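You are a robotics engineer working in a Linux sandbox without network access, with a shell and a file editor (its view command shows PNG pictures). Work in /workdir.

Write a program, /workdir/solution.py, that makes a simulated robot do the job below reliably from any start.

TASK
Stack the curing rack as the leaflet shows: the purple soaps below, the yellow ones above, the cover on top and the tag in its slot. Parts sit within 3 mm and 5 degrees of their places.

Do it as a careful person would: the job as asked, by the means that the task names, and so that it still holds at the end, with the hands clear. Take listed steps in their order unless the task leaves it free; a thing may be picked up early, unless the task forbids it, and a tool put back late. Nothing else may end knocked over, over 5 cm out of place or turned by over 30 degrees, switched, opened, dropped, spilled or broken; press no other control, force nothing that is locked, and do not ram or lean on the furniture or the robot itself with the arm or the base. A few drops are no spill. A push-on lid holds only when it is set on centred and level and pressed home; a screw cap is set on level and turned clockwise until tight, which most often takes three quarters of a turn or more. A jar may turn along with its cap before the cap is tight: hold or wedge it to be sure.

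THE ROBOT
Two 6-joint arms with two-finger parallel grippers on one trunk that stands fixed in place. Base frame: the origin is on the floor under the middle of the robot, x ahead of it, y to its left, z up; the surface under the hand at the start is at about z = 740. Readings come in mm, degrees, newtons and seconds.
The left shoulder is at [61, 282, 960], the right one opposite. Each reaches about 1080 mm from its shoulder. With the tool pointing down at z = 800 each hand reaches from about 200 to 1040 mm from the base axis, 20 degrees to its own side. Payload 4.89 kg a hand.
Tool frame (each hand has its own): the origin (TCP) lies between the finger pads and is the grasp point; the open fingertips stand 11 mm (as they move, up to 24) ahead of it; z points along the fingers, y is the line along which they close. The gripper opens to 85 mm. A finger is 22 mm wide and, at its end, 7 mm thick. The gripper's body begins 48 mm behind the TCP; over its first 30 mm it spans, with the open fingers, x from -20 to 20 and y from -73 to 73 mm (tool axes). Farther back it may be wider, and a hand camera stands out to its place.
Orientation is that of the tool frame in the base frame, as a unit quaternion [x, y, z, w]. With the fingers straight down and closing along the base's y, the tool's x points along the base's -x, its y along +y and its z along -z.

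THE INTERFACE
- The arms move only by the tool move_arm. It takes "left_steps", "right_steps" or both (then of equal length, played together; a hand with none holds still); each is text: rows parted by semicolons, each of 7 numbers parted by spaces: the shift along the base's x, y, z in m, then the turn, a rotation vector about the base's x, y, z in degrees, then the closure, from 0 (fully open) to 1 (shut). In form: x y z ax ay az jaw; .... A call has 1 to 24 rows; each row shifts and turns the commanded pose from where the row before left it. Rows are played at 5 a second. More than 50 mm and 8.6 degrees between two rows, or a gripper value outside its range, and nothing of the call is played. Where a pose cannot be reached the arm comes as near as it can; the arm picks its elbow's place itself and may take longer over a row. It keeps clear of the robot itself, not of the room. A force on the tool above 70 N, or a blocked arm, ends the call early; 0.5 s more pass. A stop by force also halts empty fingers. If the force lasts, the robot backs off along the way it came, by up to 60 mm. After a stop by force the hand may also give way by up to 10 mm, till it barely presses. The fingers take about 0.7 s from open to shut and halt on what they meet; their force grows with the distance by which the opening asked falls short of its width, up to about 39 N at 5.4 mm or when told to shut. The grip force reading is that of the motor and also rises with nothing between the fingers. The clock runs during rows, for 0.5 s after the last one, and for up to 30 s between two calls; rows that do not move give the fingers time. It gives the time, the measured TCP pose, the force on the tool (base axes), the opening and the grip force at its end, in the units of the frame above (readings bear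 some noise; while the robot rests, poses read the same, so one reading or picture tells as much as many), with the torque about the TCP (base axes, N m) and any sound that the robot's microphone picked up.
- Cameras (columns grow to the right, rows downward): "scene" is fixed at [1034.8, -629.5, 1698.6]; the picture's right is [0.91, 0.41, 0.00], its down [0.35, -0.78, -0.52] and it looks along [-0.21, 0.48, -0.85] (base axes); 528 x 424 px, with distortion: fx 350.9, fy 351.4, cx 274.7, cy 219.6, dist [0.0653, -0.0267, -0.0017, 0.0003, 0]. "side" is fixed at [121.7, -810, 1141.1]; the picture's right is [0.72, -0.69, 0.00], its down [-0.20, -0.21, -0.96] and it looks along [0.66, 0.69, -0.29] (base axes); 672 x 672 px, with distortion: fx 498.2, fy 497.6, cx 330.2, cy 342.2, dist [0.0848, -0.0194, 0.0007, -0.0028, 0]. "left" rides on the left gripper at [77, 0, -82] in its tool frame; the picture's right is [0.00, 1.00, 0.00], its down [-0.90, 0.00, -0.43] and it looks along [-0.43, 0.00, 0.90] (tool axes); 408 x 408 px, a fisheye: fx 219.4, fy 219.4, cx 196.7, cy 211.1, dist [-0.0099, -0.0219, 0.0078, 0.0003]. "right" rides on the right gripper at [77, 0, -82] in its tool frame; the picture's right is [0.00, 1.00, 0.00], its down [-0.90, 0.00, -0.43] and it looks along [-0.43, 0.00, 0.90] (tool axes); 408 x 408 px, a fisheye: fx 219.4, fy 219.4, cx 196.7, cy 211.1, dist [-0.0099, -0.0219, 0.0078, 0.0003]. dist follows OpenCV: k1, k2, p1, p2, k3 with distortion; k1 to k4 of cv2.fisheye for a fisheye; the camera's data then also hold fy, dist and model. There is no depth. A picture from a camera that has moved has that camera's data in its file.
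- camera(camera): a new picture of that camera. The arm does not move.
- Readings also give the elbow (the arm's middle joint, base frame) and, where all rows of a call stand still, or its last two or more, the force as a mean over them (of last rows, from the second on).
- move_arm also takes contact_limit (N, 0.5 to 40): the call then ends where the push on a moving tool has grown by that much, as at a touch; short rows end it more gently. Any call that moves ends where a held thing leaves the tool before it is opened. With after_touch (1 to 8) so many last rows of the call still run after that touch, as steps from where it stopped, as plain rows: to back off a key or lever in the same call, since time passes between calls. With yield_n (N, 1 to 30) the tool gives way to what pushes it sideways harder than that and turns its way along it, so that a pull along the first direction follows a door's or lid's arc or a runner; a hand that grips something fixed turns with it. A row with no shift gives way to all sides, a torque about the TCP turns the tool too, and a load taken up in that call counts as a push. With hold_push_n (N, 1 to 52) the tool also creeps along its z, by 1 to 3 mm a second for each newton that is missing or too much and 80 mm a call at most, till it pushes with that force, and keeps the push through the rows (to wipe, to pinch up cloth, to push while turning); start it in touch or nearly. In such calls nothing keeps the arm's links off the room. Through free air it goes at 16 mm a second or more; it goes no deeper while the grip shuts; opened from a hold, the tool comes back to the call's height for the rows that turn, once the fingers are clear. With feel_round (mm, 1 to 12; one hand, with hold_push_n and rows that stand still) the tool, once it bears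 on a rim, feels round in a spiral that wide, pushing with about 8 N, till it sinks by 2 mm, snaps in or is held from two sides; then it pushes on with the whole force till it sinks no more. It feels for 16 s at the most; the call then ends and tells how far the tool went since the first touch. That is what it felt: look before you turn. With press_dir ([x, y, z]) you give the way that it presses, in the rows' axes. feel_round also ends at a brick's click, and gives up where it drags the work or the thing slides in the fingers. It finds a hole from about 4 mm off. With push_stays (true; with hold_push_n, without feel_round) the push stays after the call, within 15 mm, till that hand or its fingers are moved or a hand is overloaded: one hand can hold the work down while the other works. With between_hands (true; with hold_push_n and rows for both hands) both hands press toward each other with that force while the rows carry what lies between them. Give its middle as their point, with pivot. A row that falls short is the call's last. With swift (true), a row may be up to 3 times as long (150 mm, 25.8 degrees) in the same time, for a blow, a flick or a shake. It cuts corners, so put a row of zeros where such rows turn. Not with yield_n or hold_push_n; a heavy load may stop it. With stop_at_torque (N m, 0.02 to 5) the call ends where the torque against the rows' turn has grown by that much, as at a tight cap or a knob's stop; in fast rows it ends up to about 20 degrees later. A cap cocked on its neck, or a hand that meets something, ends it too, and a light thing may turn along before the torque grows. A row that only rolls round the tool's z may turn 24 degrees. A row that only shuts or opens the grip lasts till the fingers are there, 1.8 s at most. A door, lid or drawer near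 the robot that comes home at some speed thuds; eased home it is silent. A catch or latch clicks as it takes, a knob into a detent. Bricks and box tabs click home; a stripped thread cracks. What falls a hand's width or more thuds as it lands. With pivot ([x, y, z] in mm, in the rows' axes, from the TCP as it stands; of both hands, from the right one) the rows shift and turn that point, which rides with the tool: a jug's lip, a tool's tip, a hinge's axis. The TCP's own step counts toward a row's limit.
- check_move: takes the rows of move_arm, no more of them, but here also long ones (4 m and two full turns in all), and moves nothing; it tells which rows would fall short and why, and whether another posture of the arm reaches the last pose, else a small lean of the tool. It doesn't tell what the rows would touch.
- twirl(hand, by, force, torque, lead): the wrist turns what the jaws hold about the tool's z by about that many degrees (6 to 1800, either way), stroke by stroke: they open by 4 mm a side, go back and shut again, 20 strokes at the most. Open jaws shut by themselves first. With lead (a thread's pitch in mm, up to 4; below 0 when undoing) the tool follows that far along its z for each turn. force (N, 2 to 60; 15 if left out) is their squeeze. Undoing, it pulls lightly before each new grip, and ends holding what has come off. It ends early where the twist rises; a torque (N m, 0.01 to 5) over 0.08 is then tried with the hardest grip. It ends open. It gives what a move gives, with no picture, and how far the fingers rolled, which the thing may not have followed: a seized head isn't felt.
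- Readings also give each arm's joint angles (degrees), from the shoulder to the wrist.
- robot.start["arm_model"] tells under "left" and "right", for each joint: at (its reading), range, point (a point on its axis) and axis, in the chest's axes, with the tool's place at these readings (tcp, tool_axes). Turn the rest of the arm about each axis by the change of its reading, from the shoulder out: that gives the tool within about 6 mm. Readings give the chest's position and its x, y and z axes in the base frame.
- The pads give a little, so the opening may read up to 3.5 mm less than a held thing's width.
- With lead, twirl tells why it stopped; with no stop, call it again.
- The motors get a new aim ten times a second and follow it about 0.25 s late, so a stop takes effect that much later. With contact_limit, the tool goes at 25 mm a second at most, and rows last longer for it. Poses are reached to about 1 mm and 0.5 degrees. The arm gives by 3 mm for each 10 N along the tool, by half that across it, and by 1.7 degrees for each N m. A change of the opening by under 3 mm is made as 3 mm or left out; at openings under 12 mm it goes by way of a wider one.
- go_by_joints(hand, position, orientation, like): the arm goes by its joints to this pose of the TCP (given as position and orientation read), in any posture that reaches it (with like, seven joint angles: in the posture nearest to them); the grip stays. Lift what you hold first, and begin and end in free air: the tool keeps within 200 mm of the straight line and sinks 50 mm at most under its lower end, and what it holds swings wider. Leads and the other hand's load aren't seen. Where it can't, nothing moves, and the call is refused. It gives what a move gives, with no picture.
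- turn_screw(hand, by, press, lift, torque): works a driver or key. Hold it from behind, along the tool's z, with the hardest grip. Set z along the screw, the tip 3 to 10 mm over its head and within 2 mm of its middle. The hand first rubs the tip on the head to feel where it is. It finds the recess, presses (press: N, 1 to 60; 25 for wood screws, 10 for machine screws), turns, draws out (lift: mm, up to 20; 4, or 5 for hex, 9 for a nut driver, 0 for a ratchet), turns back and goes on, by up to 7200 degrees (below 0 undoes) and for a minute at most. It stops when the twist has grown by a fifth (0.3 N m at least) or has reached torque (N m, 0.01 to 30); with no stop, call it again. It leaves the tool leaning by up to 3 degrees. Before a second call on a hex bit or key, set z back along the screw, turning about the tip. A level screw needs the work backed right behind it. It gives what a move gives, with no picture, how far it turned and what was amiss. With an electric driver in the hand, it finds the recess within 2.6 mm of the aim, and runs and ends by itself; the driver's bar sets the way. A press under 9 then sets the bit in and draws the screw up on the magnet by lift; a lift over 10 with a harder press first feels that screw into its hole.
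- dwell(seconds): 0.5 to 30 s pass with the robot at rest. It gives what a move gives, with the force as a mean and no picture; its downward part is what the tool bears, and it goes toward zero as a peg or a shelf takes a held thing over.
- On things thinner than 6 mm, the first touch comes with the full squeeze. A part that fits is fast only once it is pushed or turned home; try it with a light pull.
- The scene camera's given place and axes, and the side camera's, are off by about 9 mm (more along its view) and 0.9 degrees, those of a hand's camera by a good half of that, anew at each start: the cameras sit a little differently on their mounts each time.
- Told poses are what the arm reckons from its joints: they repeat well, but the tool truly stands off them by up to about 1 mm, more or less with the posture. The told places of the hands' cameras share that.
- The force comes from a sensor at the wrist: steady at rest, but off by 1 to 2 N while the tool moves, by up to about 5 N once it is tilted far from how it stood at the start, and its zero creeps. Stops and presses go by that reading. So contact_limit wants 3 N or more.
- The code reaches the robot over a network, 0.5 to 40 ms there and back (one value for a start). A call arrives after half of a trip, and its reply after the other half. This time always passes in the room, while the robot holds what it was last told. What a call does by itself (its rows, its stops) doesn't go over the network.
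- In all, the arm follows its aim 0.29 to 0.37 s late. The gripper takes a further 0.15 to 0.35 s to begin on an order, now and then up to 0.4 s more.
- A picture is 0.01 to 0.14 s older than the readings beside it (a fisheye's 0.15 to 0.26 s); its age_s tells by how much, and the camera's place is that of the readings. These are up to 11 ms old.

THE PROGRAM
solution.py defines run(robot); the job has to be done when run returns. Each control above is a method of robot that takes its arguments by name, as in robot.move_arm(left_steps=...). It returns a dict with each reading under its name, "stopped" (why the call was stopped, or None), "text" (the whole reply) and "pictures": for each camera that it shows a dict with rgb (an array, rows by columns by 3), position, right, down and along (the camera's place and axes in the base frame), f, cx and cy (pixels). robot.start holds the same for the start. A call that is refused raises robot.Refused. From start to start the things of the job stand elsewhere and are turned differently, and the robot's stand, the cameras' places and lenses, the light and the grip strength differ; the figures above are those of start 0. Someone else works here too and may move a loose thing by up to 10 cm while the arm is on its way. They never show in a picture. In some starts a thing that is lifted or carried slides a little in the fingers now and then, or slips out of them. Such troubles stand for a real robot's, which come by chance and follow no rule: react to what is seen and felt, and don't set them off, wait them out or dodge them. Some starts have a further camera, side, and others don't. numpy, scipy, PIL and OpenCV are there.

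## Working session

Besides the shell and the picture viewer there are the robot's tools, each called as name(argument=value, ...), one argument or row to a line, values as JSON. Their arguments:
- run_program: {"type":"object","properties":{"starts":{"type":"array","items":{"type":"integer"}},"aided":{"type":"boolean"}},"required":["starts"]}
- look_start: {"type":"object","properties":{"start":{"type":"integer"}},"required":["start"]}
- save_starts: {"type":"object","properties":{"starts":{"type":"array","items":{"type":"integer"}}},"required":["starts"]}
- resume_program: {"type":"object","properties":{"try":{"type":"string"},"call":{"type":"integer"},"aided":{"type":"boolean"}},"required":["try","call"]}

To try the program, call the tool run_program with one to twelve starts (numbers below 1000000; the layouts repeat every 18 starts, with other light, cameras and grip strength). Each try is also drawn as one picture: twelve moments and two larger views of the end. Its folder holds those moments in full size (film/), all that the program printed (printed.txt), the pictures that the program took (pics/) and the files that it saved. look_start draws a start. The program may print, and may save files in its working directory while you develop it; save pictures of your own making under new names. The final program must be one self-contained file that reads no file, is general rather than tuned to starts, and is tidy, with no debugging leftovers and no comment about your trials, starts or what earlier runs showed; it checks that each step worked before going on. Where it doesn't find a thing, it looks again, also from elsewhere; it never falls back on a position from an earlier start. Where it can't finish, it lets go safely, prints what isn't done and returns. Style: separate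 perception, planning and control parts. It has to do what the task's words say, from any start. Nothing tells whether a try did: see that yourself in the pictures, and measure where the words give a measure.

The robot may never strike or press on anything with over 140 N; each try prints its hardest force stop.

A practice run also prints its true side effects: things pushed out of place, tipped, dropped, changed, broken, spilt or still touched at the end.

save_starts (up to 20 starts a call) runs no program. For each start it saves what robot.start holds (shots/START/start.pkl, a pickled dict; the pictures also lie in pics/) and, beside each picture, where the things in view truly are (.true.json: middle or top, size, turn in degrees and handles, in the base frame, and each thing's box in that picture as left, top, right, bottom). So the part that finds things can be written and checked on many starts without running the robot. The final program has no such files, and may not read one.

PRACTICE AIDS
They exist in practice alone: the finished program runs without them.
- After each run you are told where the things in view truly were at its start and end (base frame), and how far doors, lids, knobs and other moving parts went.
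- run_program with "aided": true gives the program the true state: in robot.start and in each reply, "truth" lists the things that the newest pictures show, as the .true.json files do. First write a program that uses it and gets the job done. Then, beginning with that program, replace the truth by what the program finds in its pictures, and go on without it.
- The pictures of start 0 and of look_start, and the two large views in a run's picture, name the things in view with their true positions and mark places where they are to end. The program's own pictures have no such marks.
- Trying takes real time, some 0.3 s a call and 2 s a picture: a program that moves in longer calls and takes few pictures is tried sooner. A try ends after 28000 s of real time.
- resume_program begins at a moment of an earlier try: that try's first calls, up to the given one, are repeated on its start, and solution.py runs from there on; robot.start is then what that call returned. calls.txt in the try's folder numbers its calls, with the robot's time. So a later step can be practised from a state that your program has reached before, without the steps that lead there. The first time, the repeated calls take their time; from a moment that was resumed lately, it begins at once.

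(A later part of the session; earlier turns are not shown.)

View /workdir/runs/002_start14/pics/000_side.png

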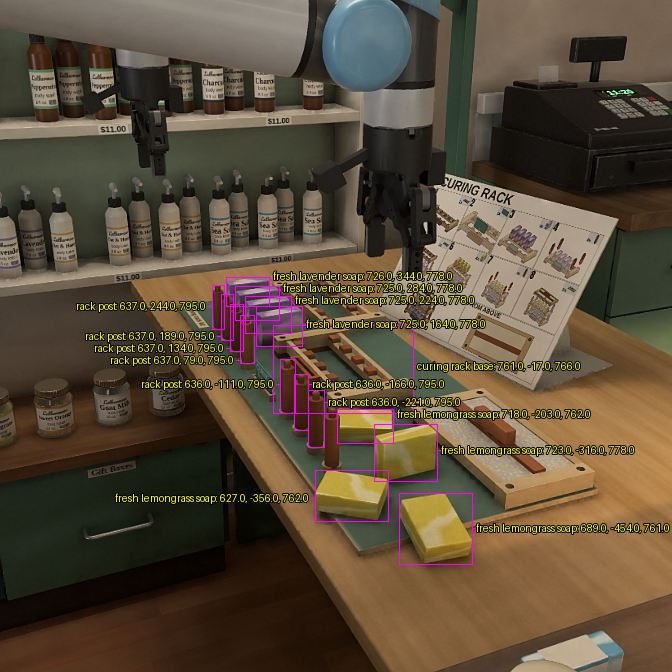

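```bash
cd /workdir; python3 -c "
import pickle,json,cv2,numpy as np
ims=[]
for s in range(18):
    d=pickle.load(open(f'shots/{s}/start.pkl','rb'))
    im=d['pictures']['side']['rgb'][:,:,::-1].copy(); im=cv2.resize(im,(400,400),interpolation=cv2.INTER_AREA);cv2.putText(im,str(s),(5,25),0,0.9,(0,0,255),2); ims.append(im)
    print(s,d['pictures']['side']['position'],d['pictures']['side']['f'],d['pictures']['left']['cx'],d['pictures']['left']['cy'],d['pictures']['right']['cx'],d['pictures']['left']['f'],d['pictures']['left']['dist'])
cv2.imwrite(f'tmp/m0.png',np.vstack([np.hstack(ims[r*4:r*4+4]) for r in range(3)]))
"
```

```text
0 [ 121.7 -810.  1141.1] 498.2 196.7 211.1 196.7 219.4 [-0.0099 -0.0219  0.0078  0.0003]
1 [ 898.7 -920.7 1291.9] 575.8 196.7 211.1 196.7 219.4 [-0.0099 -0.0219  0.0078  0.0003]
2 [1256.2 -570.9 1370.5] 878.7 196.7 211.1 196.7 219.4 [-0.0099 -0.0219  0.0078  0.0003]
3 [ 151.7 -861.7 1109. ] 494.5 196.7 211.1 196.7 219.4 [-0.0099 -0.0219  0.0078  0.0003]
4 [ 243.5 -802.2 1314.2] 523.8 196.7 211.1 196.7 219.4 [-0.0099 -0.0219  0.0078  0.0003]
5 [  450.9 -1275.9  1262. ] 883.1 196.7 211.1 196.7 219.4 [-0.0099 -0.0219  0.0078  0.0003]
6 [ -239.1 -1745.4  1811.6] 897.9 196.7 211.1 196.7 219.4 [-0.0099 -0.0219  0.0078  0.0003]
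7 [  308.5 -1481.8  1581.7] 897.9 196.7 211.1 196.7 219.4 [-0.0099 -0.0219  0.0078  0.0003]
8 [   -2.1 -1008.5  1213. ] 749.4 196.7 211.1 196.7 219.4 [-0.0099 -0.0219  0.0078  0.0003]
9 [   13.8 -1539.4  1432. ] 897.9 196.7 211.1 196.7 219.4 [-0.0099 -0.0219  0.0078  0.0003]
10 [ -141.5 -1447.7  1208.4] 897.9 196.7 211.1 196.7 219.4 [-0.0099 -0.0219  0.0078  0.0003]
11 [ 231.2  686.6 1256.9] 560.4 196.7 211.1 196.7 219.4 [-0.0099 -0.0219  0.0078  0.0003]
12 [  554.  -1010.7  1106.7] 562.0 196.7 211.1 196.7 219.4 [-0.0099 -0.0219  0.0078  0.0003]
13 [ 136.3  646.5 1308.1] 593.7 196.7 211.1 196.7 219.4 [-0.0099 -0.0219  0.0078  0.0003]
14 [  242.7 -1165.5  1350. ] 846.6 196.7 211.1 196.7 219.4 [-0.0099 -0.0219  0.0078  0.0003]
15 [ 208.  -700.9 1086. ] 519.4 196.7 211.1 196.7 219.4 [-0.0099 -0.0219  0.0078  0.0003]
16 [  -57.1 -1444.2  1652.7] 897.9 196.7 211.1 196.7 219.4 [-0.0099 -0.0219  0.0078  0.0003]
17 [  50.5 -787.7 1098. ] 492.2 196.7 211.1 196.7 219.4 [-0.0099 -0.0219  0.0078  0.0003]
```

View /workdir/tmp/m0.png

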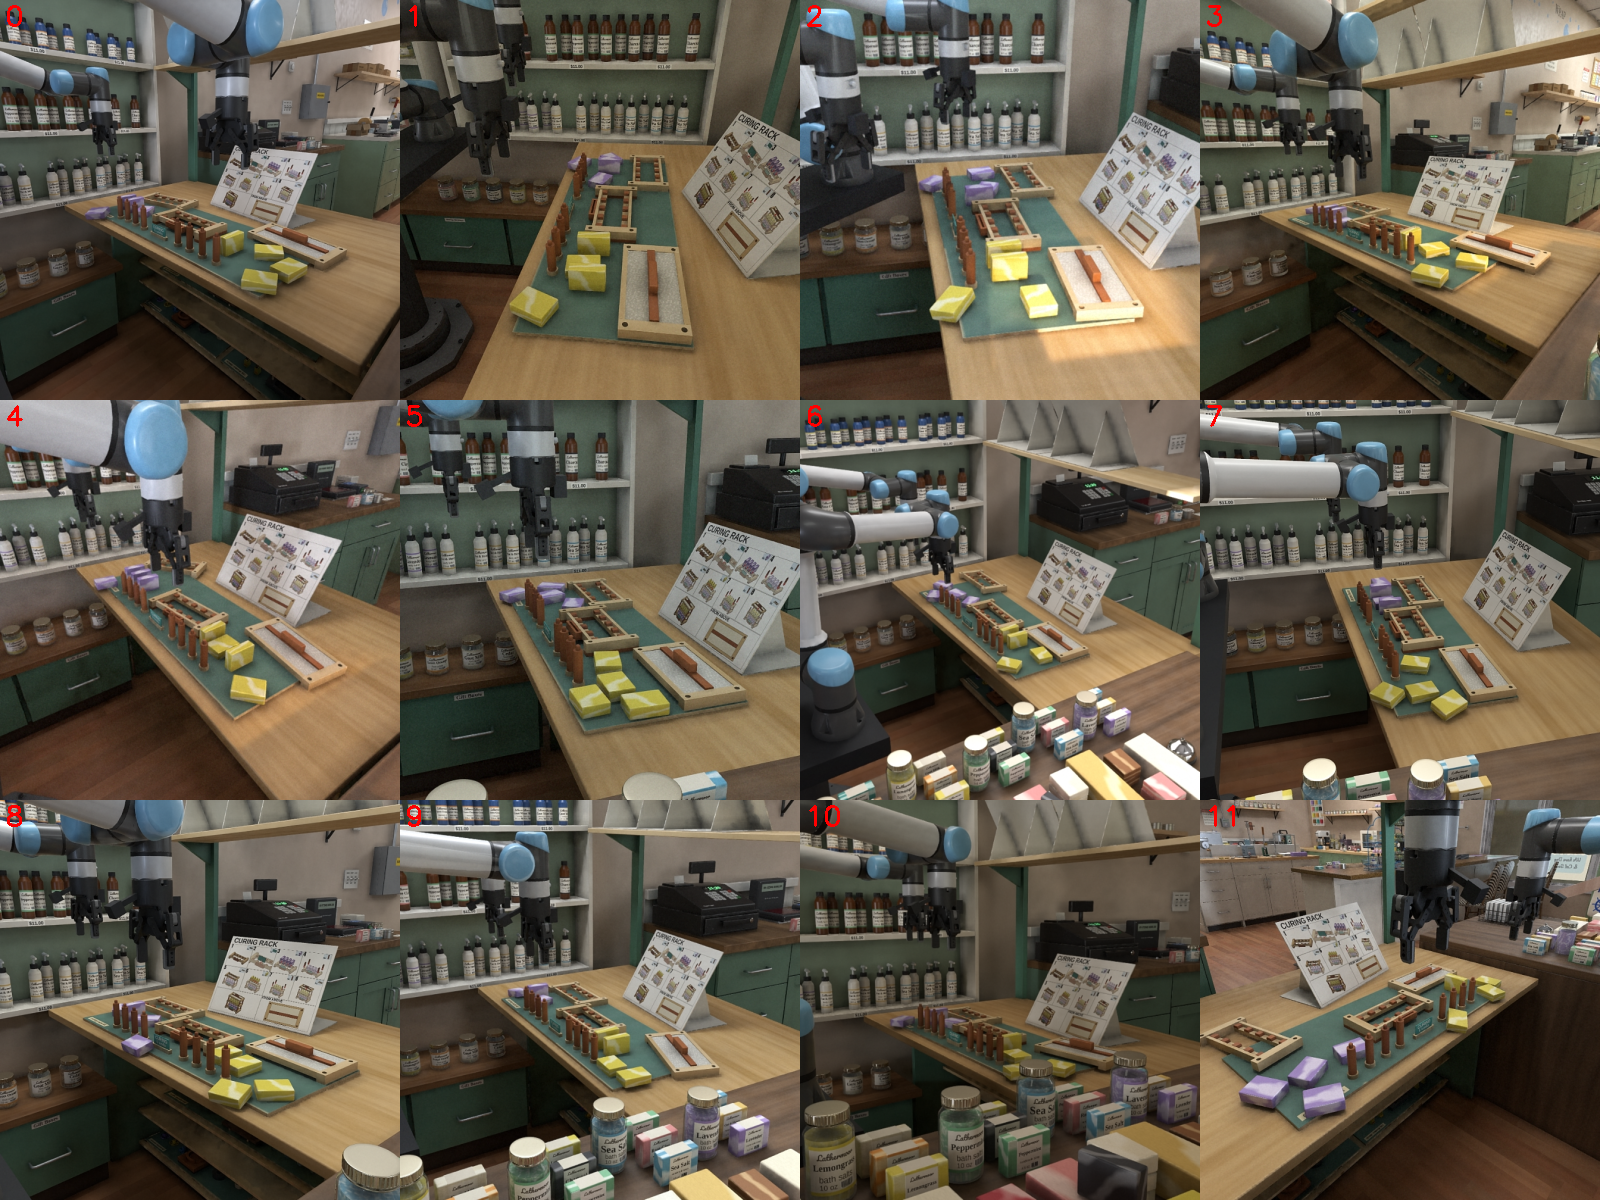

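```bash
mkdir -p /workdir/dev && cd /workdir && cat > dev/xlib.py <<'EOF'
import numpy as np, cv2, pickle, json
from scipy.spatial.transform import Rotation as Rot
DOWN=np.diag([-1.,1.,-1.])
def rz(a): return Rot.from_euler('z',a,degrees=True).as_matrix()
def ry(a): return Rot.from_euler('y',a,degrees=True).as_matrix()
def rx(a): return Rot.from_euler('x',a,degrees=True).as_matrix()
class X:
    def __init__(s,robot):
        s.r=robot; s.last=robot.start; s.jaw={'left':0.,'right':0.}; s.n=0; s.log=[]
    def pose(s,h):
        return np.array(s.last[h+'_position'],float), Rot.from_quat(s.last[h+'_orientation']).as_matrix()
    def go(s,h,p=None,R=None,jaw=None,step=45,ang=8,hold=0,**kw):
        p0,R0=s.pose(h)
        p=p0 if p is None else np.array(p,float); R=R0 if R is None else R
        if jaw is not None: s.jaw[h]=jaw
        d=p-p0; w=Rot.from_matrix(R@R0.T).as_rotvec(degrees=True)
        n=max(1,int(np.ceil(max(np.linalg.norm(d)/step,np.linalg.norm(w)/ang))))
        rows=[' '.join('%.6f'%v for v in [*(d/n/1000),*(w/n),s.jaw[h]])]*n+['0 0 0 0 0 0 %.4f'%s.jaw[h]]*hold
        while rows:
            s.last=s.r.move_arm(**{h+'_steps':';'.join(rows[:24])},**kw); rows=rows[24:]
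            if s.last['stopped']: print('STOPPED',s.last['stopped']); break
        p1,R1=s.pose(h)
        print(h,'t',s.last['clock'],'at',p1,'err',np.round(p1-p,2),'ang %.2f'%np.degrees(Rot.from_matrix(R1@R.T).magnitude()),'F',s.last[h+'_ft_force'],'T',s.last[h+'_ft_torque'],'w',s.last[h+'_grip_width'],s.last[h+'_grasp_force'],list(s.last.get('pictures',{})))
        return s.last
    def pic(s,c,name):
        r=s.r.camera(camera=c); p=r['pictures'][c]
        p=dict(p); p['state']={k:v for k,v in s.last.items() if k not in('pictures',)}
        pickle.dump(p,open(name+'.pkl','wb')); cv2.imwrite(name+'.png',p['rgb'][:,:,::-1]); return r
EOF
cat > dev/e1.py <<'EOF'
def run(robot):
    x=X(robot)
    import os; print(os.getcwd())
    x.go('right',[681,-400,1057])
    r=x.go('left',[700,100,1000],ry(-60)@DOWN); print(r['text'])
    r=x.pic('left','leaf0'); print(r.keys(), r['text'])
    x.go('left',[850,-20,1000],ry(-40)@DOWN); x.pic('left','leaf1')
    x.go('left',[920,-20,980],ry(-40)@DOWN); x.pic('left','leaf2')
    x.go('left',[800,-17,950],DOWN); x.pic('left','base0')
    x.go('left',[761,-17,880],DOWN); x.pic('left','base1')
    x.go('left',[761,-17,820],DOWN); x.pic('left','base2')
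    x.go('left',[761,-17,900],DOWN)
    x.go('left',[640,-17,840],DOWN); x.pic('left','tag0')
    x.go('left',[761,-17,950],DOWN)
    x.go('left',[870,280,950],DOWN); x.pic('left','tray0')
    x.go('left',[870,280,850],DOWN); x.pic('left','tray1')
    x.go('right',[870,-310,950],DOWN); x.pic('right','cov0')
    x.go('right',[870,-310,860],DOWN); x.pic('right','cov1')
EOF
cat dev/xlib.py dev/e1.py > solution.py
```

```text
(no output)
```

run_program(
  starts=[14],
  aided=true,
)

```text
start 14: the program ran to its end; ended at 21 s after 25 calls; force stops 0; side effects: none; picture: runs/003_start14/film.png
truly, at the start (base frame, mm): curing rack base middle [761.0, -17.0, 766.0], turned -90.0 degrees; fresh lavender soap middle [725.0, 164.0, 778.0], turned -87.0 degrees; rack post middle [637.0, 79.0, 795.0], turned -90.0 degrees; fresh lavender soap middle [725.0, 224.0, 778.0], turned -92.0 degrees; rack post middle [637.0, 134.0, 795.0], turned -90.0 degrees; fresh lavender soap middle [725.0, 284.0, 778.0], turned -89.0 degrees; rack post middle [637.0, 189.0, 795.0], turned -90.0 degrees; fresh lavender soap middle [726.0, 344.0, 778.0], turned -93.0 degrees; rack post middle [637.0, 244.0, 795.0], turned -90.0 degrees; fresh lemongrass soap middle [689.0, -454.0, 761.0], turned -90.0 degrees; rack post middle [636.0, -111.0, 795.0], turned -90.0 degrees; fresh lemongrass soap middle [718.0, -203.0, 762.0], turned -177.0 degrees; rack post middle [636.0, -166.0, 795.0], turned -90.0 degrees; fresh lemongrass soap middle [723.0, -316.0, 778.0], turned -89.0 degrees; rack post middle [636.0, -221.0, 795.0], turned -90.0 degrees; fresh lemongrass soap middle [627.0, -356.0, 762.0], turned 156.0 degrees
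truly, at the end (base frame, mm): curing rack base middle [761.0, -17.0, 766.0], turned -90.0 degrees; fresh lavender soap middle [725.0, 164.0, 778.0], turned -87.0 degrees; rack post middle [637.0, 79.0, 795.0], turned -90.0 degrees; fresh lavender soap middle [725.0, 224.0, 778.0], turned -92.0 degrees; rack post middle [637.0, 134.0, 795.0], turned -90.0 degrees; fresh lavender soap middle [725.0, 284.0, 778.0], turned -89.0 degrees; rack post middle [637.0, 189.0, 795.0], turned -90.0 degrees; fresh lavender soap middle [726.0, 344.0, 778.0], turned -93.0 degrees; rack post middle [637.0, 244.0, 795.0], turned -90.0 degrees; fresh lemongrass soap middle [689.0, -454.0, 761.0], turned -90.0 degrees; rack post middle [636.0, -111.0, 795.0], turned -90.0 degrees; fresh lemongrass soap middle [718.0, -203.0, 762.0], turned -177.0 degrees; rack post middle [636.0, -166.0, 795.0], turned -90.0 degrees; fresh lemongrass soap middle [723.0, -316.0, 778.0], turned -89.0 degrees; rack post middle [636.0, -221.0, 795.0], turned -90.0 degrees; fresh lemongrass soap middle [627.0, -356.0, 762.0], turned 156.0 degrees
0.3 -0.4 -0.1] ang 0.11 F [-0.4, 1.4, 0.7] T [-0.19, -0.06, 0.01] w 85.3 0.1 []
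left t 3.3 at [ 699.8  100.4 1000.9] err [-0.2  0.4  0.9] ang 0.28 F [0.8, 0.3, -0.6] T [-0.07, 0.04, 0.0] w 85.3 0.0 []
clock: 3.3
left_position: [699.8, 100.4, 1000.9]
left_orientation: [0.0, 0.867, 0.002, 0.499]
left_ft_force: [0.8, 0.3, -0.6]
left_ft_torque: [-0.07, 0.04, 0.0]
left_grip_width: 85.3
left_grasp_force: 0.0
left_joint angles: [22.2, 29.1, 0.0, 109.4, 196.2, 109.3, 11.5]
left_elbow: [249.1, 335.0, 1331.1]
right_position: [680.8, -400.0, 1057.0]
right_orientation: [0.0, 1.0, 0.0, 0.0]
right_ft_force: [-0.8, 1.1, 0.8]
right_ft_torque: [-0.12, -0.13, 0.0]
right_grip_width: 85.3
right_grasp_force: 0.0
right_joint angles: [-10.6, 16.5, 0.0, 83.6, 100.1, 90.0, -10.7]
right_elbow: [179.9, -434.8, 1367.7]
left joints allow a turn about the tool's z of: [180.0, -160.0]
chest position: [-0.0, 0.1, 959.8]
chest axes: [[1.0, -0.0001, 0.0001], [0.0001, 1.0, -0.0001], [-0.0001, 0.0001, 1.0]]
dict_keys(['stopped', 'text', 'taken', 'truth', 'pictures']) taken
left t 5.1 at [850.2 -19.8 999.4] err [ 0.2  0.2 -0.6] ang 0.35 F [-0.3, 0.5, 0.0] T [-0.08, 0.02, 0.01] w 85.3 0.0 []
left t 6.3 at [920.3 -20.5 979.6] err [ 0.3 -0.5 -0.4] ang 0.34 F [0.3, -0.2, -0.4] T [0.0, 0.02, 0.05] w 85.3 0.1 []
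left t 8.0 at [799.3 -17.3 950.8] err [-0.7 -0.3  0.8] ang 0.67 F [-0.4, 0.2, -0.5] T [0.01, -0.07, 0.0] w 85.3 0.0 []
left t 9.1 at [761.5 -16.6 878.9] err [ 0.5  0.4 -1.1] ang 0.41 F [0.2, 0.4, 0.0] T [-0.04, 0.01, 0.0] w 85.3 0.0 []
left t 10.1 at [761.5 -17.8 820.7] err [ 0.5 -0.8  0.7] ang 0.47 F [-0.2, 0.6, -0.3] T [-0.07, -0.01, 0.0] w 85.3 0.0 []
left t 11.2 at [761.2 -16.2 900.3] err [0.2 0.8 0.3] ang 0.43 F [0.0, 1.3, -1.0] T [-0.14, -0.02, -0.01] w 85.3 0.0 []
left t 12.6 at [639.8 -16.8 839.2] err [-0.2  0.2 -0.8] ang 0.28 F [0.7, 0.7, -0.2] T [-0.08, 0.1, -0.01] w 85.3 0.1 []
left t 14.1 at [760.2 -17.3 950.5] err [-0.8 -0.3  0.5] ang 0.38 F [0.0, 0.5, -0.5] T [-0.07, -0.02, -0.03] w 85.3 0.1 []
left t 16.3 at [870.4 279.9 950.2] err [ 0.4 -0.1  0.2] ang 0.28 F [-0.4, 0.5, 0.6] T [-0.08, -0.07, 0.02] w 85.3 0.0 []
left t 17.6 at [870.5 280.1 849.8] err [ 0.5  0.1 -0.2] ang 0.41 F [-0.4, 0.9, -0.1] T [-0.13, -0.08, 0.0] w 85.3 0.1 []
right t 19.6 at [ 870.4 -310.5  949.5] err [ 0.4 -0.5 -0.5] ang 0.16 F [-0.2, 0.3, -0.3] T [-0.04, -0.06, 0.0] w 85.3 0.0 []
right t 20.7 at [ 869.8 -310.7  860.9] err [-0.2 -0.7  0.9] ang 0.00 F [-0.4, 0.0, 0.3] T [0.03, -0.07, 0.05] w 85.3 0.0 []
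```

```bash
cd /workdir; ls runs/003_start14 runs/003_start14/*/; head -3 runs/003_start14/printed.txt; head -5 runs/003_start14/calls.txt; cat > dev/mont.py <<'EOF'
import sys,cv2,numpy as np
out=sys.argv[1]; sc=float(sys.argv[2]); nc=int(sys.argv[3]); ims=[]
for f in sys.argv[4:]:
    im=cv2.imread(f); im=cv2.resize(im,None,fx=sc,fy=sc,interpolation=cv2.INTER_CUBIC if sc>=1 else cv2.INTER_AREA)
    cv2.putText(im,f.split('/')[-1][:-4],(4,16),0,0.55,(0,255,255),1); ims.append(im)
h=max(i.shape[0] for i in ims); w=max(i.shape[1] for i in ims)
ims=[cv2.copyMakeBorder(i,0,h-i.shape[0],0,w-i.shape[1],0) for i in ims]
while len(ims)%nc: ims.append(np.zeros_like(ims[0]))
cv2.imwrite(out,np.vstack([np.hstack(ims[i:i+nc]) for i in range(0,len(ims),nc)]))
EOF
d=runs/003_start14; f=$(dirname $(find $d -name leaf0.png)); python3 dev/mont.py tmp/a.png 2 2 $f/leaf1.png $f/leaf2.png $f/base1.png $f/base2.png;  python3 dev/mont.py tmp/b.png 2 2 $f/tag0.png $f/tray1.png $f/cov1.png $f/base0.png
```

```text
runs/003_start14:
base0.pkl
base0.png
base1.pkl
base1.png
base2.pkl
base2.png
calls.txt
cov0.pkl
cov0.png
cov1.pkl
cov1.png
film
film.png
leaf0.pkl
leaf0.png
leaf1.pkl
leaf1.png
leaf2.pkl
leaf2.png
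pics
printed.txt
solution.py
tag0.pkl
tag0.png
tray0.pkl
tray0.png
tray1.pkl
tray1.png

runs/003_start14/film/:
00_0s.png
01_0s.png
02_5s.png
03_5s.png
04_5s.png
05_10s.png
06_10s.png
07_16s.png
08_16s.png
09_16s.png
10_21s.png
11_21s.png

runs/003_start14/pics/:
000_left.json
000_left.png
000_right.json
000_right.png
000_scene.json
000_scene.png
000_side.json
000_side.png
003_left.json
003_left.png
006_left.json
006_left.png
008_left.json
008_left.png
010_left.json
010_left.png
012_left.json
012_left.png
015_left.json
015_left.png
018_left.json
018_left.png
022_left.json
022_left.png
024_left.json
024_left.png
026_right.json
026_right.png
028_right.json
028_right.png
/workdir/runs/003_start14
right t 1.1 at [ 680.7 -400.4 1056.9] err [-0.3 -0.4 -0.1] ang 0.11 F [-0.4, 1.4, 0.7] T [-0.19, -0.06, 0.01] w 85.3 0.1 []
left t 3.3 at [ 699.8  100.4 1000.9] err [-0.2  0.4  0.9] ang 0.28 F [0.8, 0.3, -0.6] T [-0.07, 0.04, 0.0] w 85.3 0.0 []
1 1.1 s move_arm
2 3.3 s move_arm
3 3.3 s camera
4 5.1 s move_arm
5 5.2 s camera
```

View /workdir/tmp/a.png

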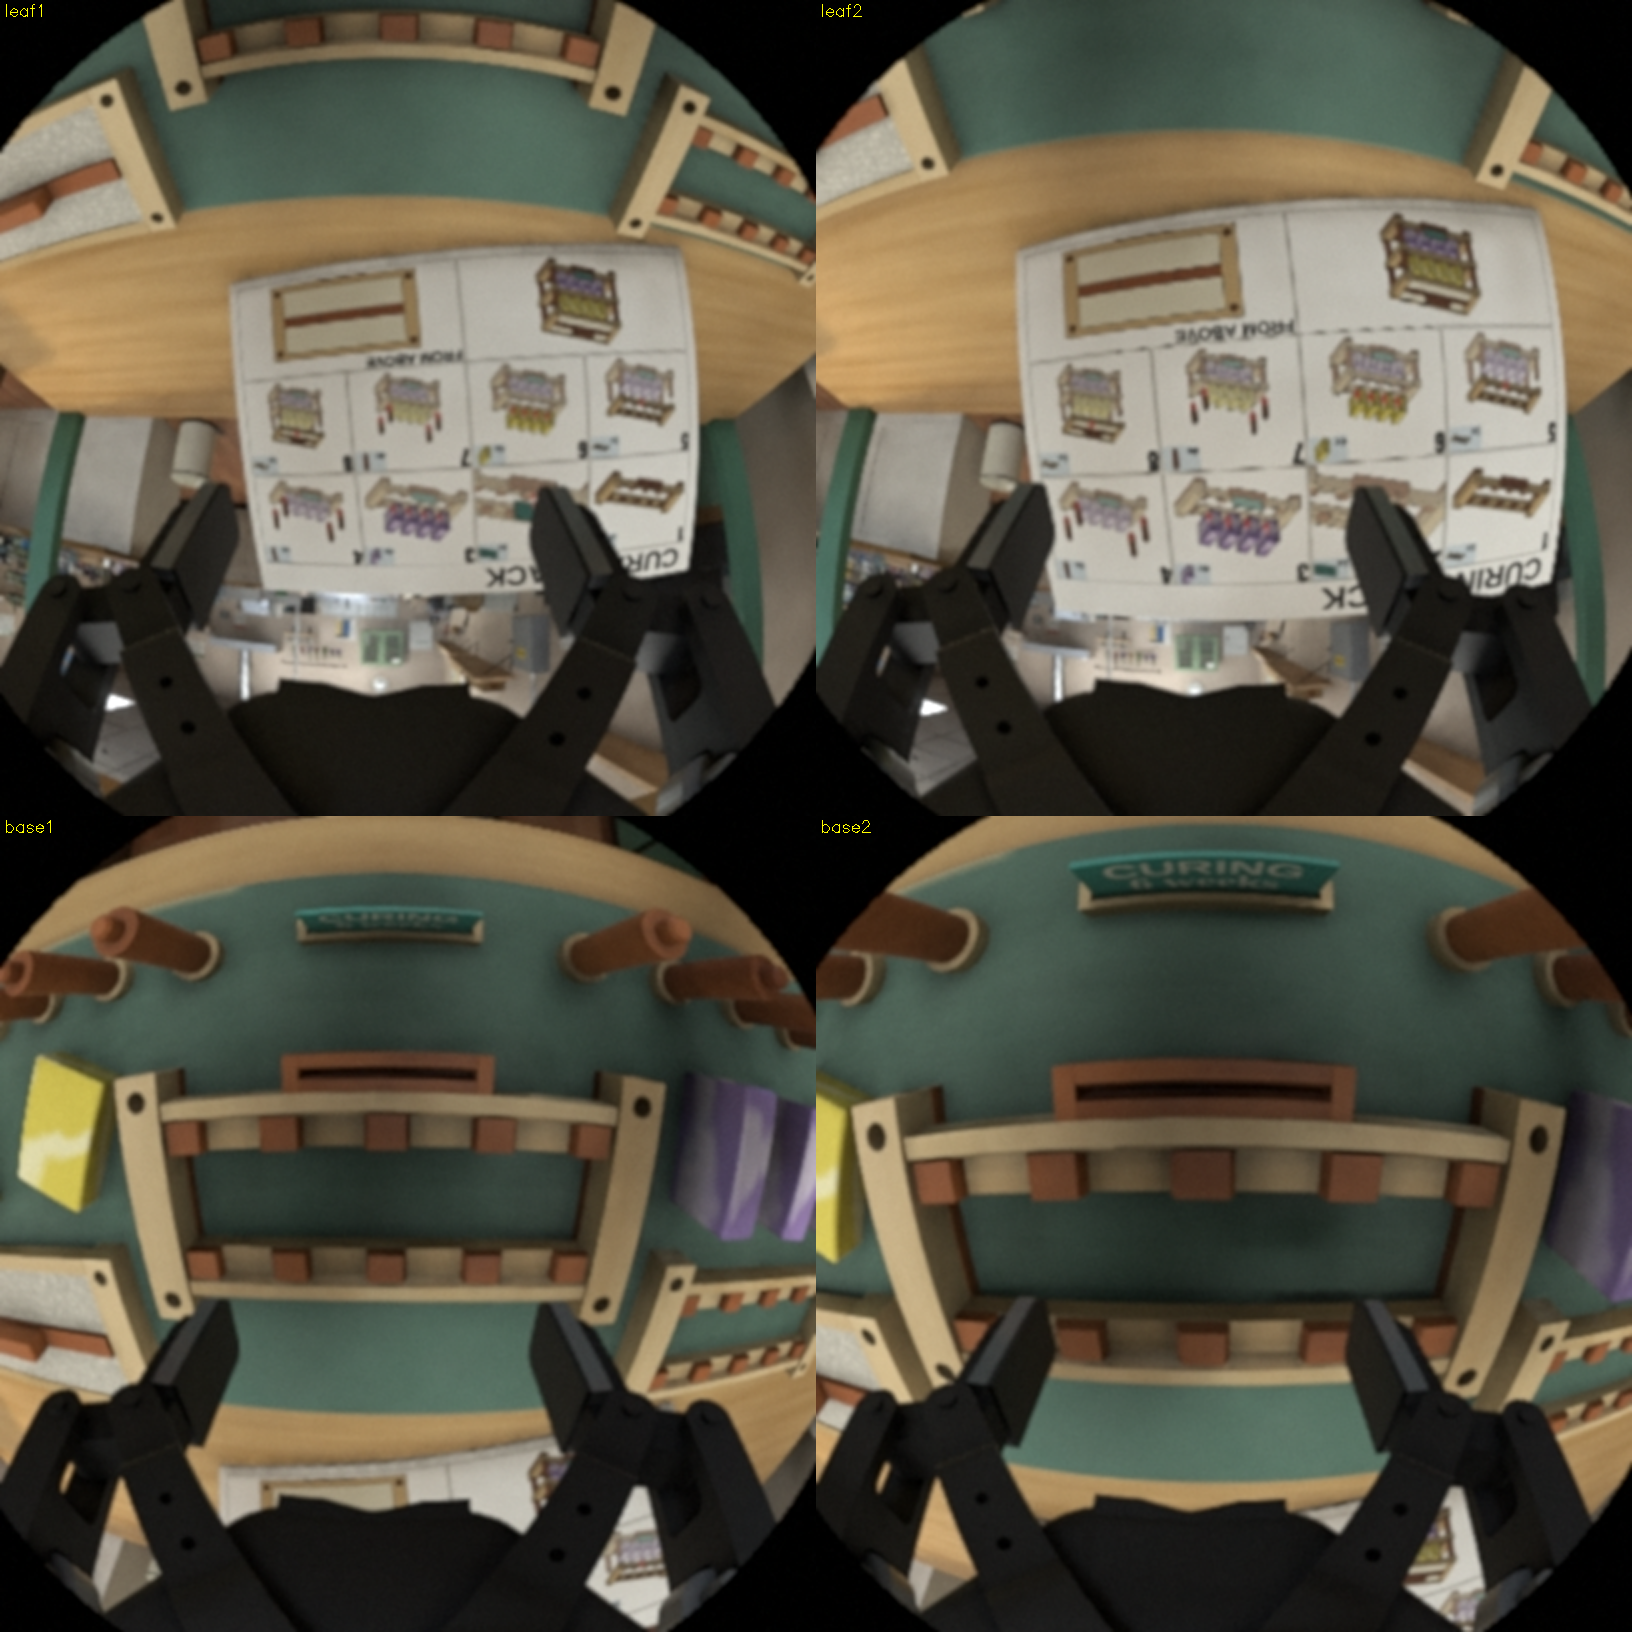

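View /workdir/tmp/b.png

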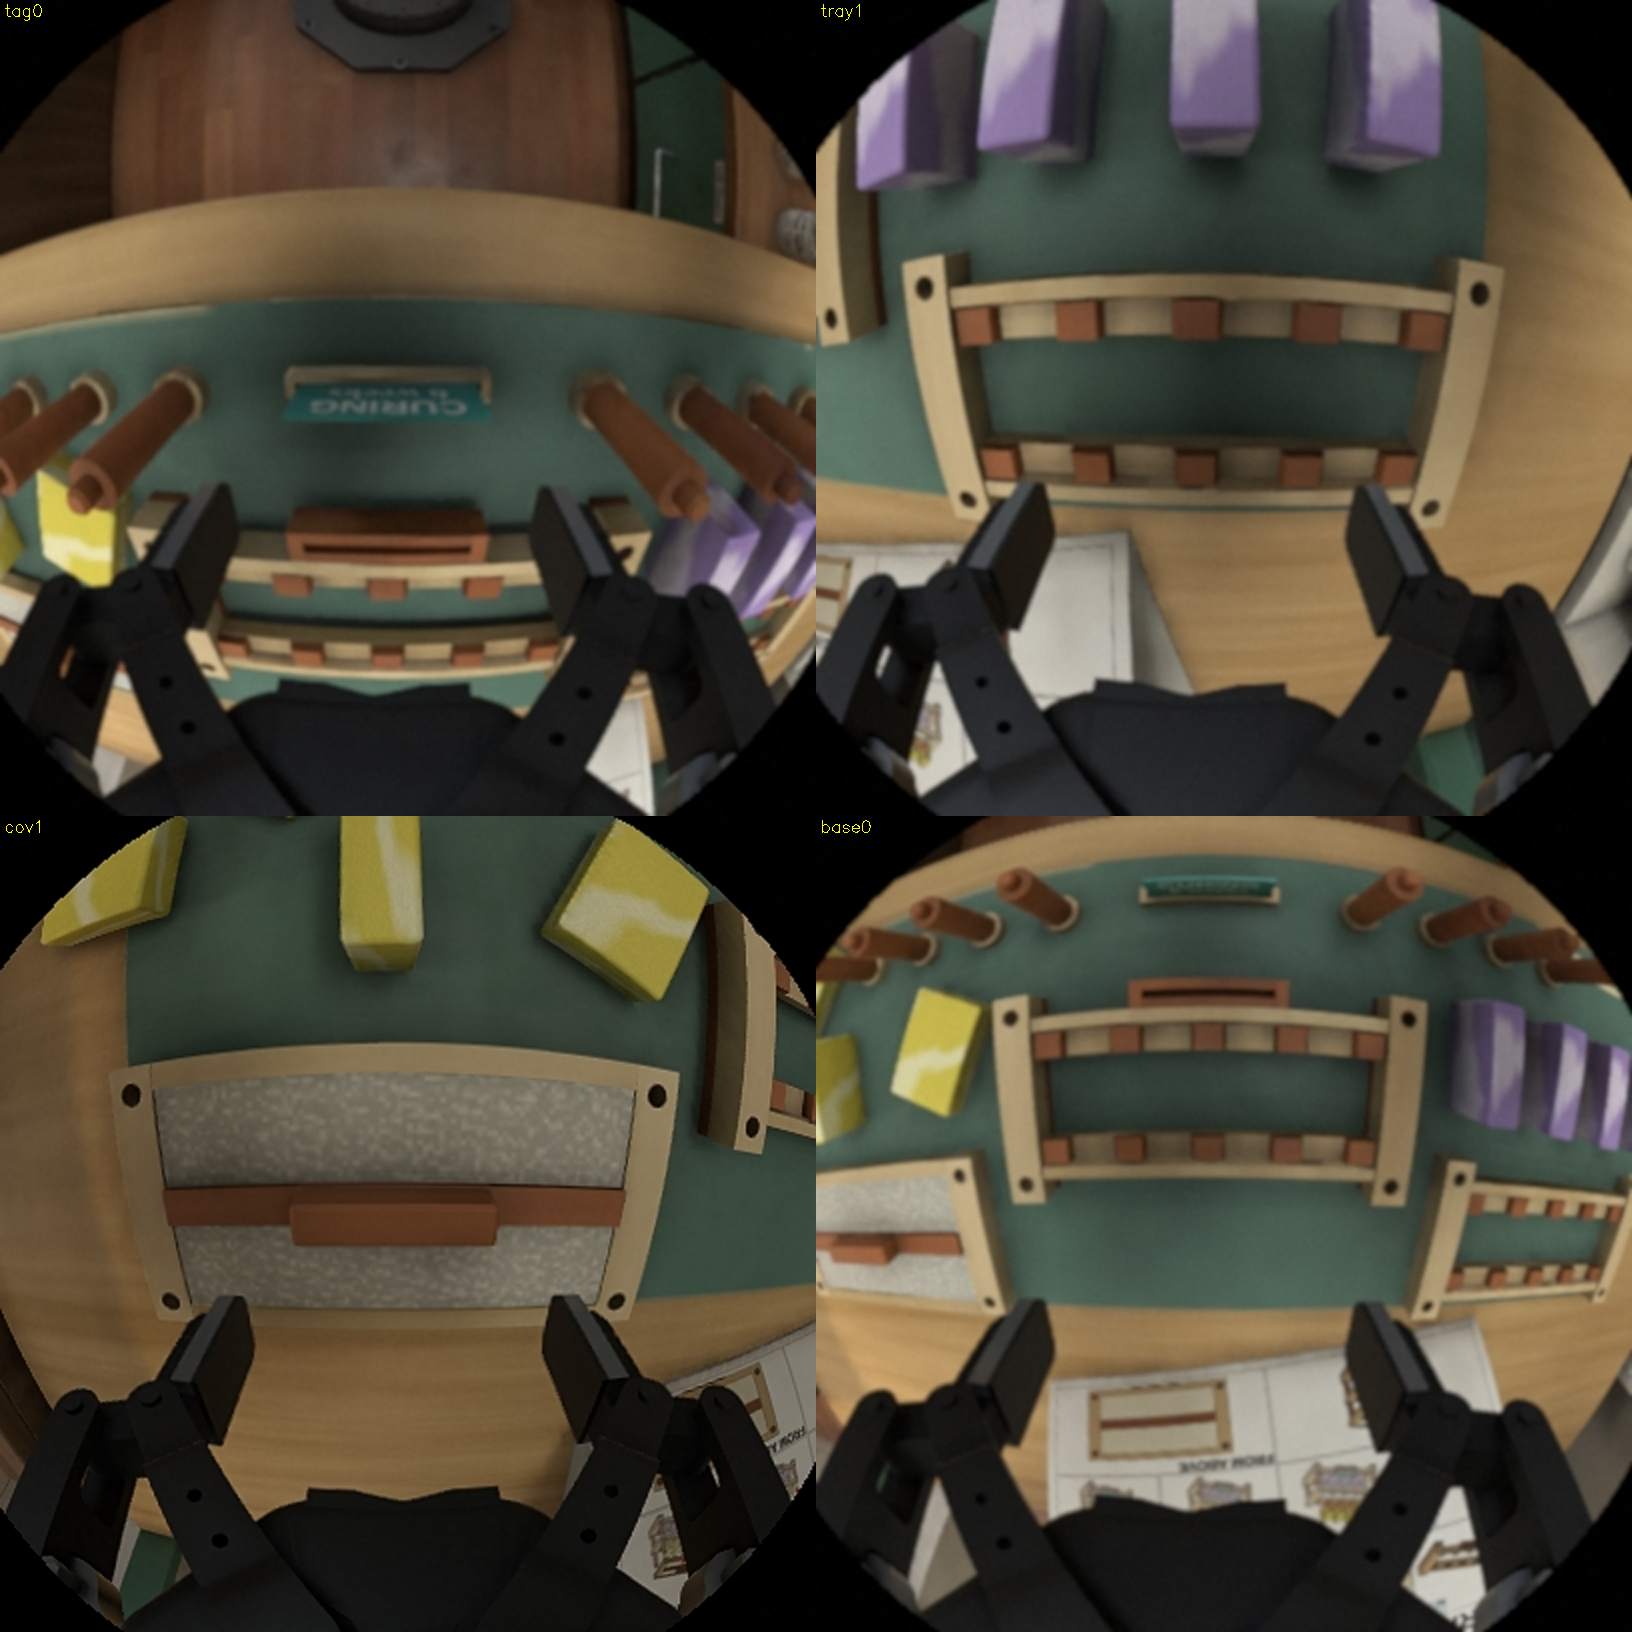

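```bash
cd /workdir && cat >> dev/xlib.py <<'EOF'
def lookat(target,dist,az,el,roll=0):
    """tool pose whose camera looks at target from azimuth az (direction of view), elevation el (90 = down)"""
    Rc=np.array([[0,1,0],[-0.9023,0,-0.4312],[-0.4312,0,0.9023]]).T
    al=rz(az)@np.array([np.cos(np.radians(el)),0,-np.sin(np.radians(el))])
    right=rz(az)@np.array([0,1.,0]); down=np.cross(al,right)
    C=np.stack([right,down,al],1)@rz(roll)
    R=Rot.from_matrix(C@Rc.T).as_matrix(); c=np.array(target)-al*dist
    return c-R@np.array([77,0,-82.]),R
EOF
cat > dev/e1.py <<'EOF'
def run(robot):
    x=X(robot)
    x.go('left',[600,450,1073])
    h='right'; k=0
    def v(name,p,R):
        x.go(h,p,R,hold=2); x.pic(h,name)
    B=np.array([761,-17,783.])
    for i,(az,el,d) in enumerate([(0,65,260),(0,90,220),(60,70,220),(90,70,220),(120,70,220),(45,45,240),(-30,70,220),(-75,75,220),(0,40,260),(0,100,220)]):
        v('cal%d'%i,*lookat(B,d,az,el))
    v('x',[700,-100,1000],DOWN)
    v('b0',*lookat([700,-17,770],130,0,55))
    v('b1',*lookat([705,-137,780],120,0,60))
    v('b2',*lookat([720,-60,775],110,0,90))
    x.go(h,[700,-100,950],DOWN)
    x.go(h,[520,-100,950],DOWN)
    v('s0',*lookat([636,-111,800],170,0,10))
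    v('s1',*lookat([636,-17,770],150,0,12))
    x.go(h,[520,-100,950],DOWN)
    x.go(h,[800,-100,1000],DOWN)
    v('l0',*lookat([1090,60,900],190,10,30))
    v('l1',*lookat([1100,-40,900],190,10,30))
    x.go(h,[800,-300,1000],DOWN)
    v('c0',*lookat([870,-310,775],200,90,35))
    x.go(h,[800,-300,1000],DOWN)
    v('c1',*lookat([870,-310,775],200,0,50))
    x.go(h,[800,-300,1000],DOWN)
    v('c2',*lookat([870,-310,775],170,0,90))
EOF
cat dev/xlib.py dev/e1.py > solution.py
```

```text
(no output)
```

run_program(
  starts=[14],
)

```text
start 14: the program ran to its end; ended at 65 s after 50 calls; force stops 0; side effects: none; picture: runs/004_start14/film.png
truly, at the start (base frame, mm): curing rack base middle [761.0, -17.0, 766.0], turned -90.0 degrees; fresh lavender soap middle [725.0, 164.0, 778.0], turned -87.0 degrees; rack post middle [637.0, 79.0, 795.0], turned -90.0 degrees; fresh lavender soap middle [725.0, 224.0, 778.0], turned -92.0 degrees; rack post middle [637.0, 134.0, 795.0], turned -90.0 degrees; fresh lavender soap middle [725.0, 284.0, 778.0], turned -89.0 degrees; rack post middle [637.0, 189.0, 795.0], turned -90.0 degrees; fresh lavender soap middle [726.0, 344.0, 778.0], turned -93.0 degrees; rack post middle [637.0, 244.0, 795.0], turned -90.0 degrees; fresh lemongrass soap middle [689.0, -454.0, 761.0], turned -90.0 degrees; rack post middle [636.0, -111.0, 795.0], turned -90.0 degrees; fresh lemongrass soap middle [718.0, -203.0, 762.0], turned -177.0 degrees; rack post middle [636.0, -166.0, 795.0], turned -90.0 degrees; fresh lemongrass soap middle [723.0, -316.0, 778.0], turned -89.0 degrees; rack post middle [636.0, -221.0, 795.0], turned -90.0 degrees; fresh lemongrass soap middle [627.0, -356.0, 762.0], turned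 156.0 degrees
truly, at the end (base frame, mm): curing rack base middle [766.0, 24.0, 766.0], turned -90.0 degrees; fresh lavender soap middle [725.0, 167.0, 778.0], turned -90.0 degrees; rack post middle [637.0, 79.0, 795.0], turned -90.0 degrees; fresh lavender soap middle [725.0, 224.0, 778.0], turned -92.0 degrees; rack post middle [637.0, 134.0, 795.0], turned -90.0 degrees; fresh lavender soap middle [725.0, 284.0, 778.0], turned -89.0 degrees; rack post middle [637.0, 189.0, 795.0], turned -90.0 degrees; fresh lavender soap middle [726.0, 344.0, 778.0], turned -93.0 degrees; rack post middle [637.0, 244.0, 795.0], turned -90.0 degrees; fresh lemongrass soap middle [689.0, -454.0, 761.0], turned -90.0 degrees; rack post middle [636.0, -111.0, 795.0], turned -90.0 degrees; fresh lemongrass soap middle [718.0, -203.0, 762.0], turned -178.0 degrees; rack post middle [636.0, -166.0, 795.0], turned -90.0 degrees; fresh lemongrass soap middle [723.0, -316.0, 778.0], turned -89.0 degrees; rack post middle [636.0, -221.0, 795.0], turned -90.0 degrees; fresh lemongrass soap middle [627.0, -356.0, 762.0], turned 156.0 degrees
[666.2 -17.3 907.3] err [ 0.33 -0.3  -0.06] ang 0.34 F [0.3, 0.7, -0.2] T [-0.06, 0.03, -0.04] w 85.3 0.1 []
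right t 26.2 at [777.4 -18.3 892.3] err [-36.79  -1.3    4.13] ang 15.04 F [0.2, 0.2, 0.2] T [0.01, -0.02, 0.03] w 85.3 0.1 []
right t 28.3 at [ 699.9  -99.5 1000.1] err [-0.1  0.5  0.1] ang 0.36 F [-0.3, -0.2, -0.3] T [0.04, -0.04, 0.01] w 85.3 0.1 []
right t 30.4 at [715.1 -16.6 808.1] err [ 0.24  0.4  -0.16] ang 0.22 F [-0.5, 0.1, -0.3] T [0.02, -0.06, 0.01] w 85.3 0.0 []
right t 32.0 at [ 728.1 -137.   808.1] err [-0.04  0.   -0.06] ang 0.16 F [0.0, 0.5, -0.5] T [-0.03, -0.02, 0.01] w 85.3 0.1 []
right t 33.9 at [754.9 -63.2 783.1] err [ 0.78 -3.2   5.29] ang 0.34 F [-2.0, -11.3, 12.4] T [0.18, -0.05, 0.03] w 86.1 1.4 []
right t 36.2 at [700.2 -96.7 943.9] err [ 0.2  3.3 -6.1] ang 0.41 F [-0.4, 0.4, 0.0] T [-0.03, -0.06, 0.02] w 85.3 0.0 []
right t 38.0 at [ 519.7 -100.5  950.3] err [-0.3 -0.5  0.3] ang 0.28 F [-0.2, 0.5, -0.2] T [-0.04, -0.02, 0.02] w 85.3 0.0 []
right t 41.2 at [ 579.1 -110.8  844.3] err [-0.97  0.2  -0.21] ang 0.32 F [0.0, 0.4, -1.1] T [0.02, -0.07, 0.0] w 85.3 0.1 []
right t 42.9 at [601.1 -16.9 812.7] err [-0.12  0.1   0.43] ang 0.25 F [-0.5, 0.4, -0.5] T [0.02, -0.05, 0.0] w 85.3 0.0 []
right t 45.8 at [ 521.2 -100.7  949.6] err [ 1.2 -0.7 -0.4] ang 0.49 F [-0.4, 0.2, -0.6] T [-0.01, -0.06, 0.0] w 85.3 0.0 []
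right t 47.8 at [799.  -99.5 999.8] err [-1.   0.5 -0.2] ang 0.43 F [-0.3, 0.2, -0.4] T [0.0, -0.04, 0.0] w 85.3 0.1 []
right t 49.7 at [945.8  -6.5 982.3] err [-90.37 -57.01  11.35] ang 13.35 F [-0.5, 0.6, -1.0] T [-0.04, -0.08, -0.02] w 85.3 0.0 []
right t 50.5 at [965.6 -18.1 978. ] err [-80.57  31.39   7.05] ang 10.35 F [0.4, 0.4, -0.8] T [-0.04, 0.02, -0.02] w 85.3 0.0 []
right t 52.9 at [ 799.  -299.4 1001.4] err [-1.   0.6  1.4] ang 0.67 F [-0.4, 0.3, 0.2] T [-0.01, -0.02, 0.0] w 85.3 0.0 []
right t 57.2 at [ 870.5 -366.3  856. ] err [ 0.5   0.16 -0.18] ang 0.40 F [-0.6, 0.2, -0.1] T [0.01, -0.06, -0.01] w 85.3 0.0 []
right t 60.3 at [ 799.3 -300.6 1000.8] err [-0.7 -0.6  0.8] ang 0.26 F [-0.1, 0.2, 0.1] T [0.0, -0.01, 0.01] w 85.3 0.0 []
right t 62.2 at [ 836.5 -310.4  867.2] err [ 0.02 -0.4  -0.83] ang 0.19 F [-0.4, 0.2, -0.4] T [0.0, -0.05, 0.01] w 85.3 0.1 []
right t 63.7 at [ 800.2 -299.8 1000.5] err [0.2 0.2 0.5] ang 0.43 F [-0.4, 0.6, -0.3] T [-0.05, -0.07, 0.02] w 85.3 0.0 []
right t 65.4 at [ 875.9 -307.8  879.6] err [-28.22   2.2   41.79] ang 6.79 F [-0.5, 0.1, 0.6] T [0.03, -0.1, 0.02] w 85.3 0.0 []
```

```bash
cd /workdir; f=runs/004_start14; head -12 $f/printed.txt; python3 dev/mont.py tmp/a.png 0.9 4 $f/cal{0,1,2,3,4,5,6,7,8,9}.png $f/b2.png $f/l1.png;  python3 dev/mont.py tmp/b.png 1.3 3 $f/b0.png $f/b1.png $f/s0.png $f/s1.png $f/c0.png $f/c1.png
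```

```text
left t 1.8 at [ 599.7  450.1 1073.3] err [-0.3  0.1  0.3] ang 0.26 F [0.1, 0.7, -0.1] T [-0.09, -0.01, -0.04] w 85.3 0.1 []
right t 4.5 at [727.4 -16.3 936. ] err [0.06 0.7  0.09] ang 0.23 F [0.1, -0.1, 0.2] T [0.06, -0.01, 0.01] w 85.3 0.1 []
right t 6.0 at [778.9 -18.  905. ] err [-16.22  -1.     9.19] ang 6.20 F [-0.3, 0.3, 0.8] T [0.0, -0.1, 0.04] w 85.3 0.0 []
right t 8.7 at [757.8 -22.9 901.5] err [ 0.06 -0.25  0.82] ang 0.20 F [0.2, 0.7, 0.3] T [-0.08, 0.01, 0.01] w 85.3 0.1 []
right t 10.5 at [761.4 -23.6 900.4] err [ 0.4  -0.08 -0.28] ang 0.18 F [-0.4, 0.1, 0.3] T [0.02, -0.05, 0.02] w 85.3 0.1 []
right t 12.4 at [764.1 -23.  901.1] err [-0.16 -0.35  0.42] ang 0.06 F [-0.2, 0.2, 0.2] T [0.0, -0.04, 0.0] w 85.3 0.1 []
right t 15.4 at [711.6 -65.6 900.7] err [-0.05  0.75 -0.34] ang 0.32 F [0.1, 0.4, -0.3] T [-0.01, 0.02, 0.01] w 85.3 0.1 []
right t 18.5 at [755.8 -13.  900.8] err [0.45 0.74 0.12] ang 0.43 F [-0.7, 0.0, 0.1] T [0.02, -0.13, 0.01] w 85.3 0.0 []
right t 20.8 at [762.  -21.2 900.8] err [ 0.03 -0.57  0.  ] ang 0.21 F [-0.5, 0.2, 0.8] T [-0.02, -0.08, 0.01] w 85.3 0.0 []
right t 24.1 at [666.2 -17.3 907.3] err [ 0.33 -0.3  -0.06] ang 0.34 F [0.3, 0.7, -0.2] T [-0.06, 0.03, -0.04] w 85.3 0.1 []
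right t 26.2 at [777.4 -18.3 892.3] err [-36.79  -1.3    4.13] ang 15.04 F [0.2, 0.2, 0.2] T [0.01, -0.02, 0.03] w 85.3 0.1 []
right t 28.3 at [ 699.9  -99.5 1000.1] err [-0.1  0.5  0.1] ang 0.36 F [-0.3, -0.2, -0.3] T [0.04, -0.04, 0.01] w 85.3 0.1 []
```

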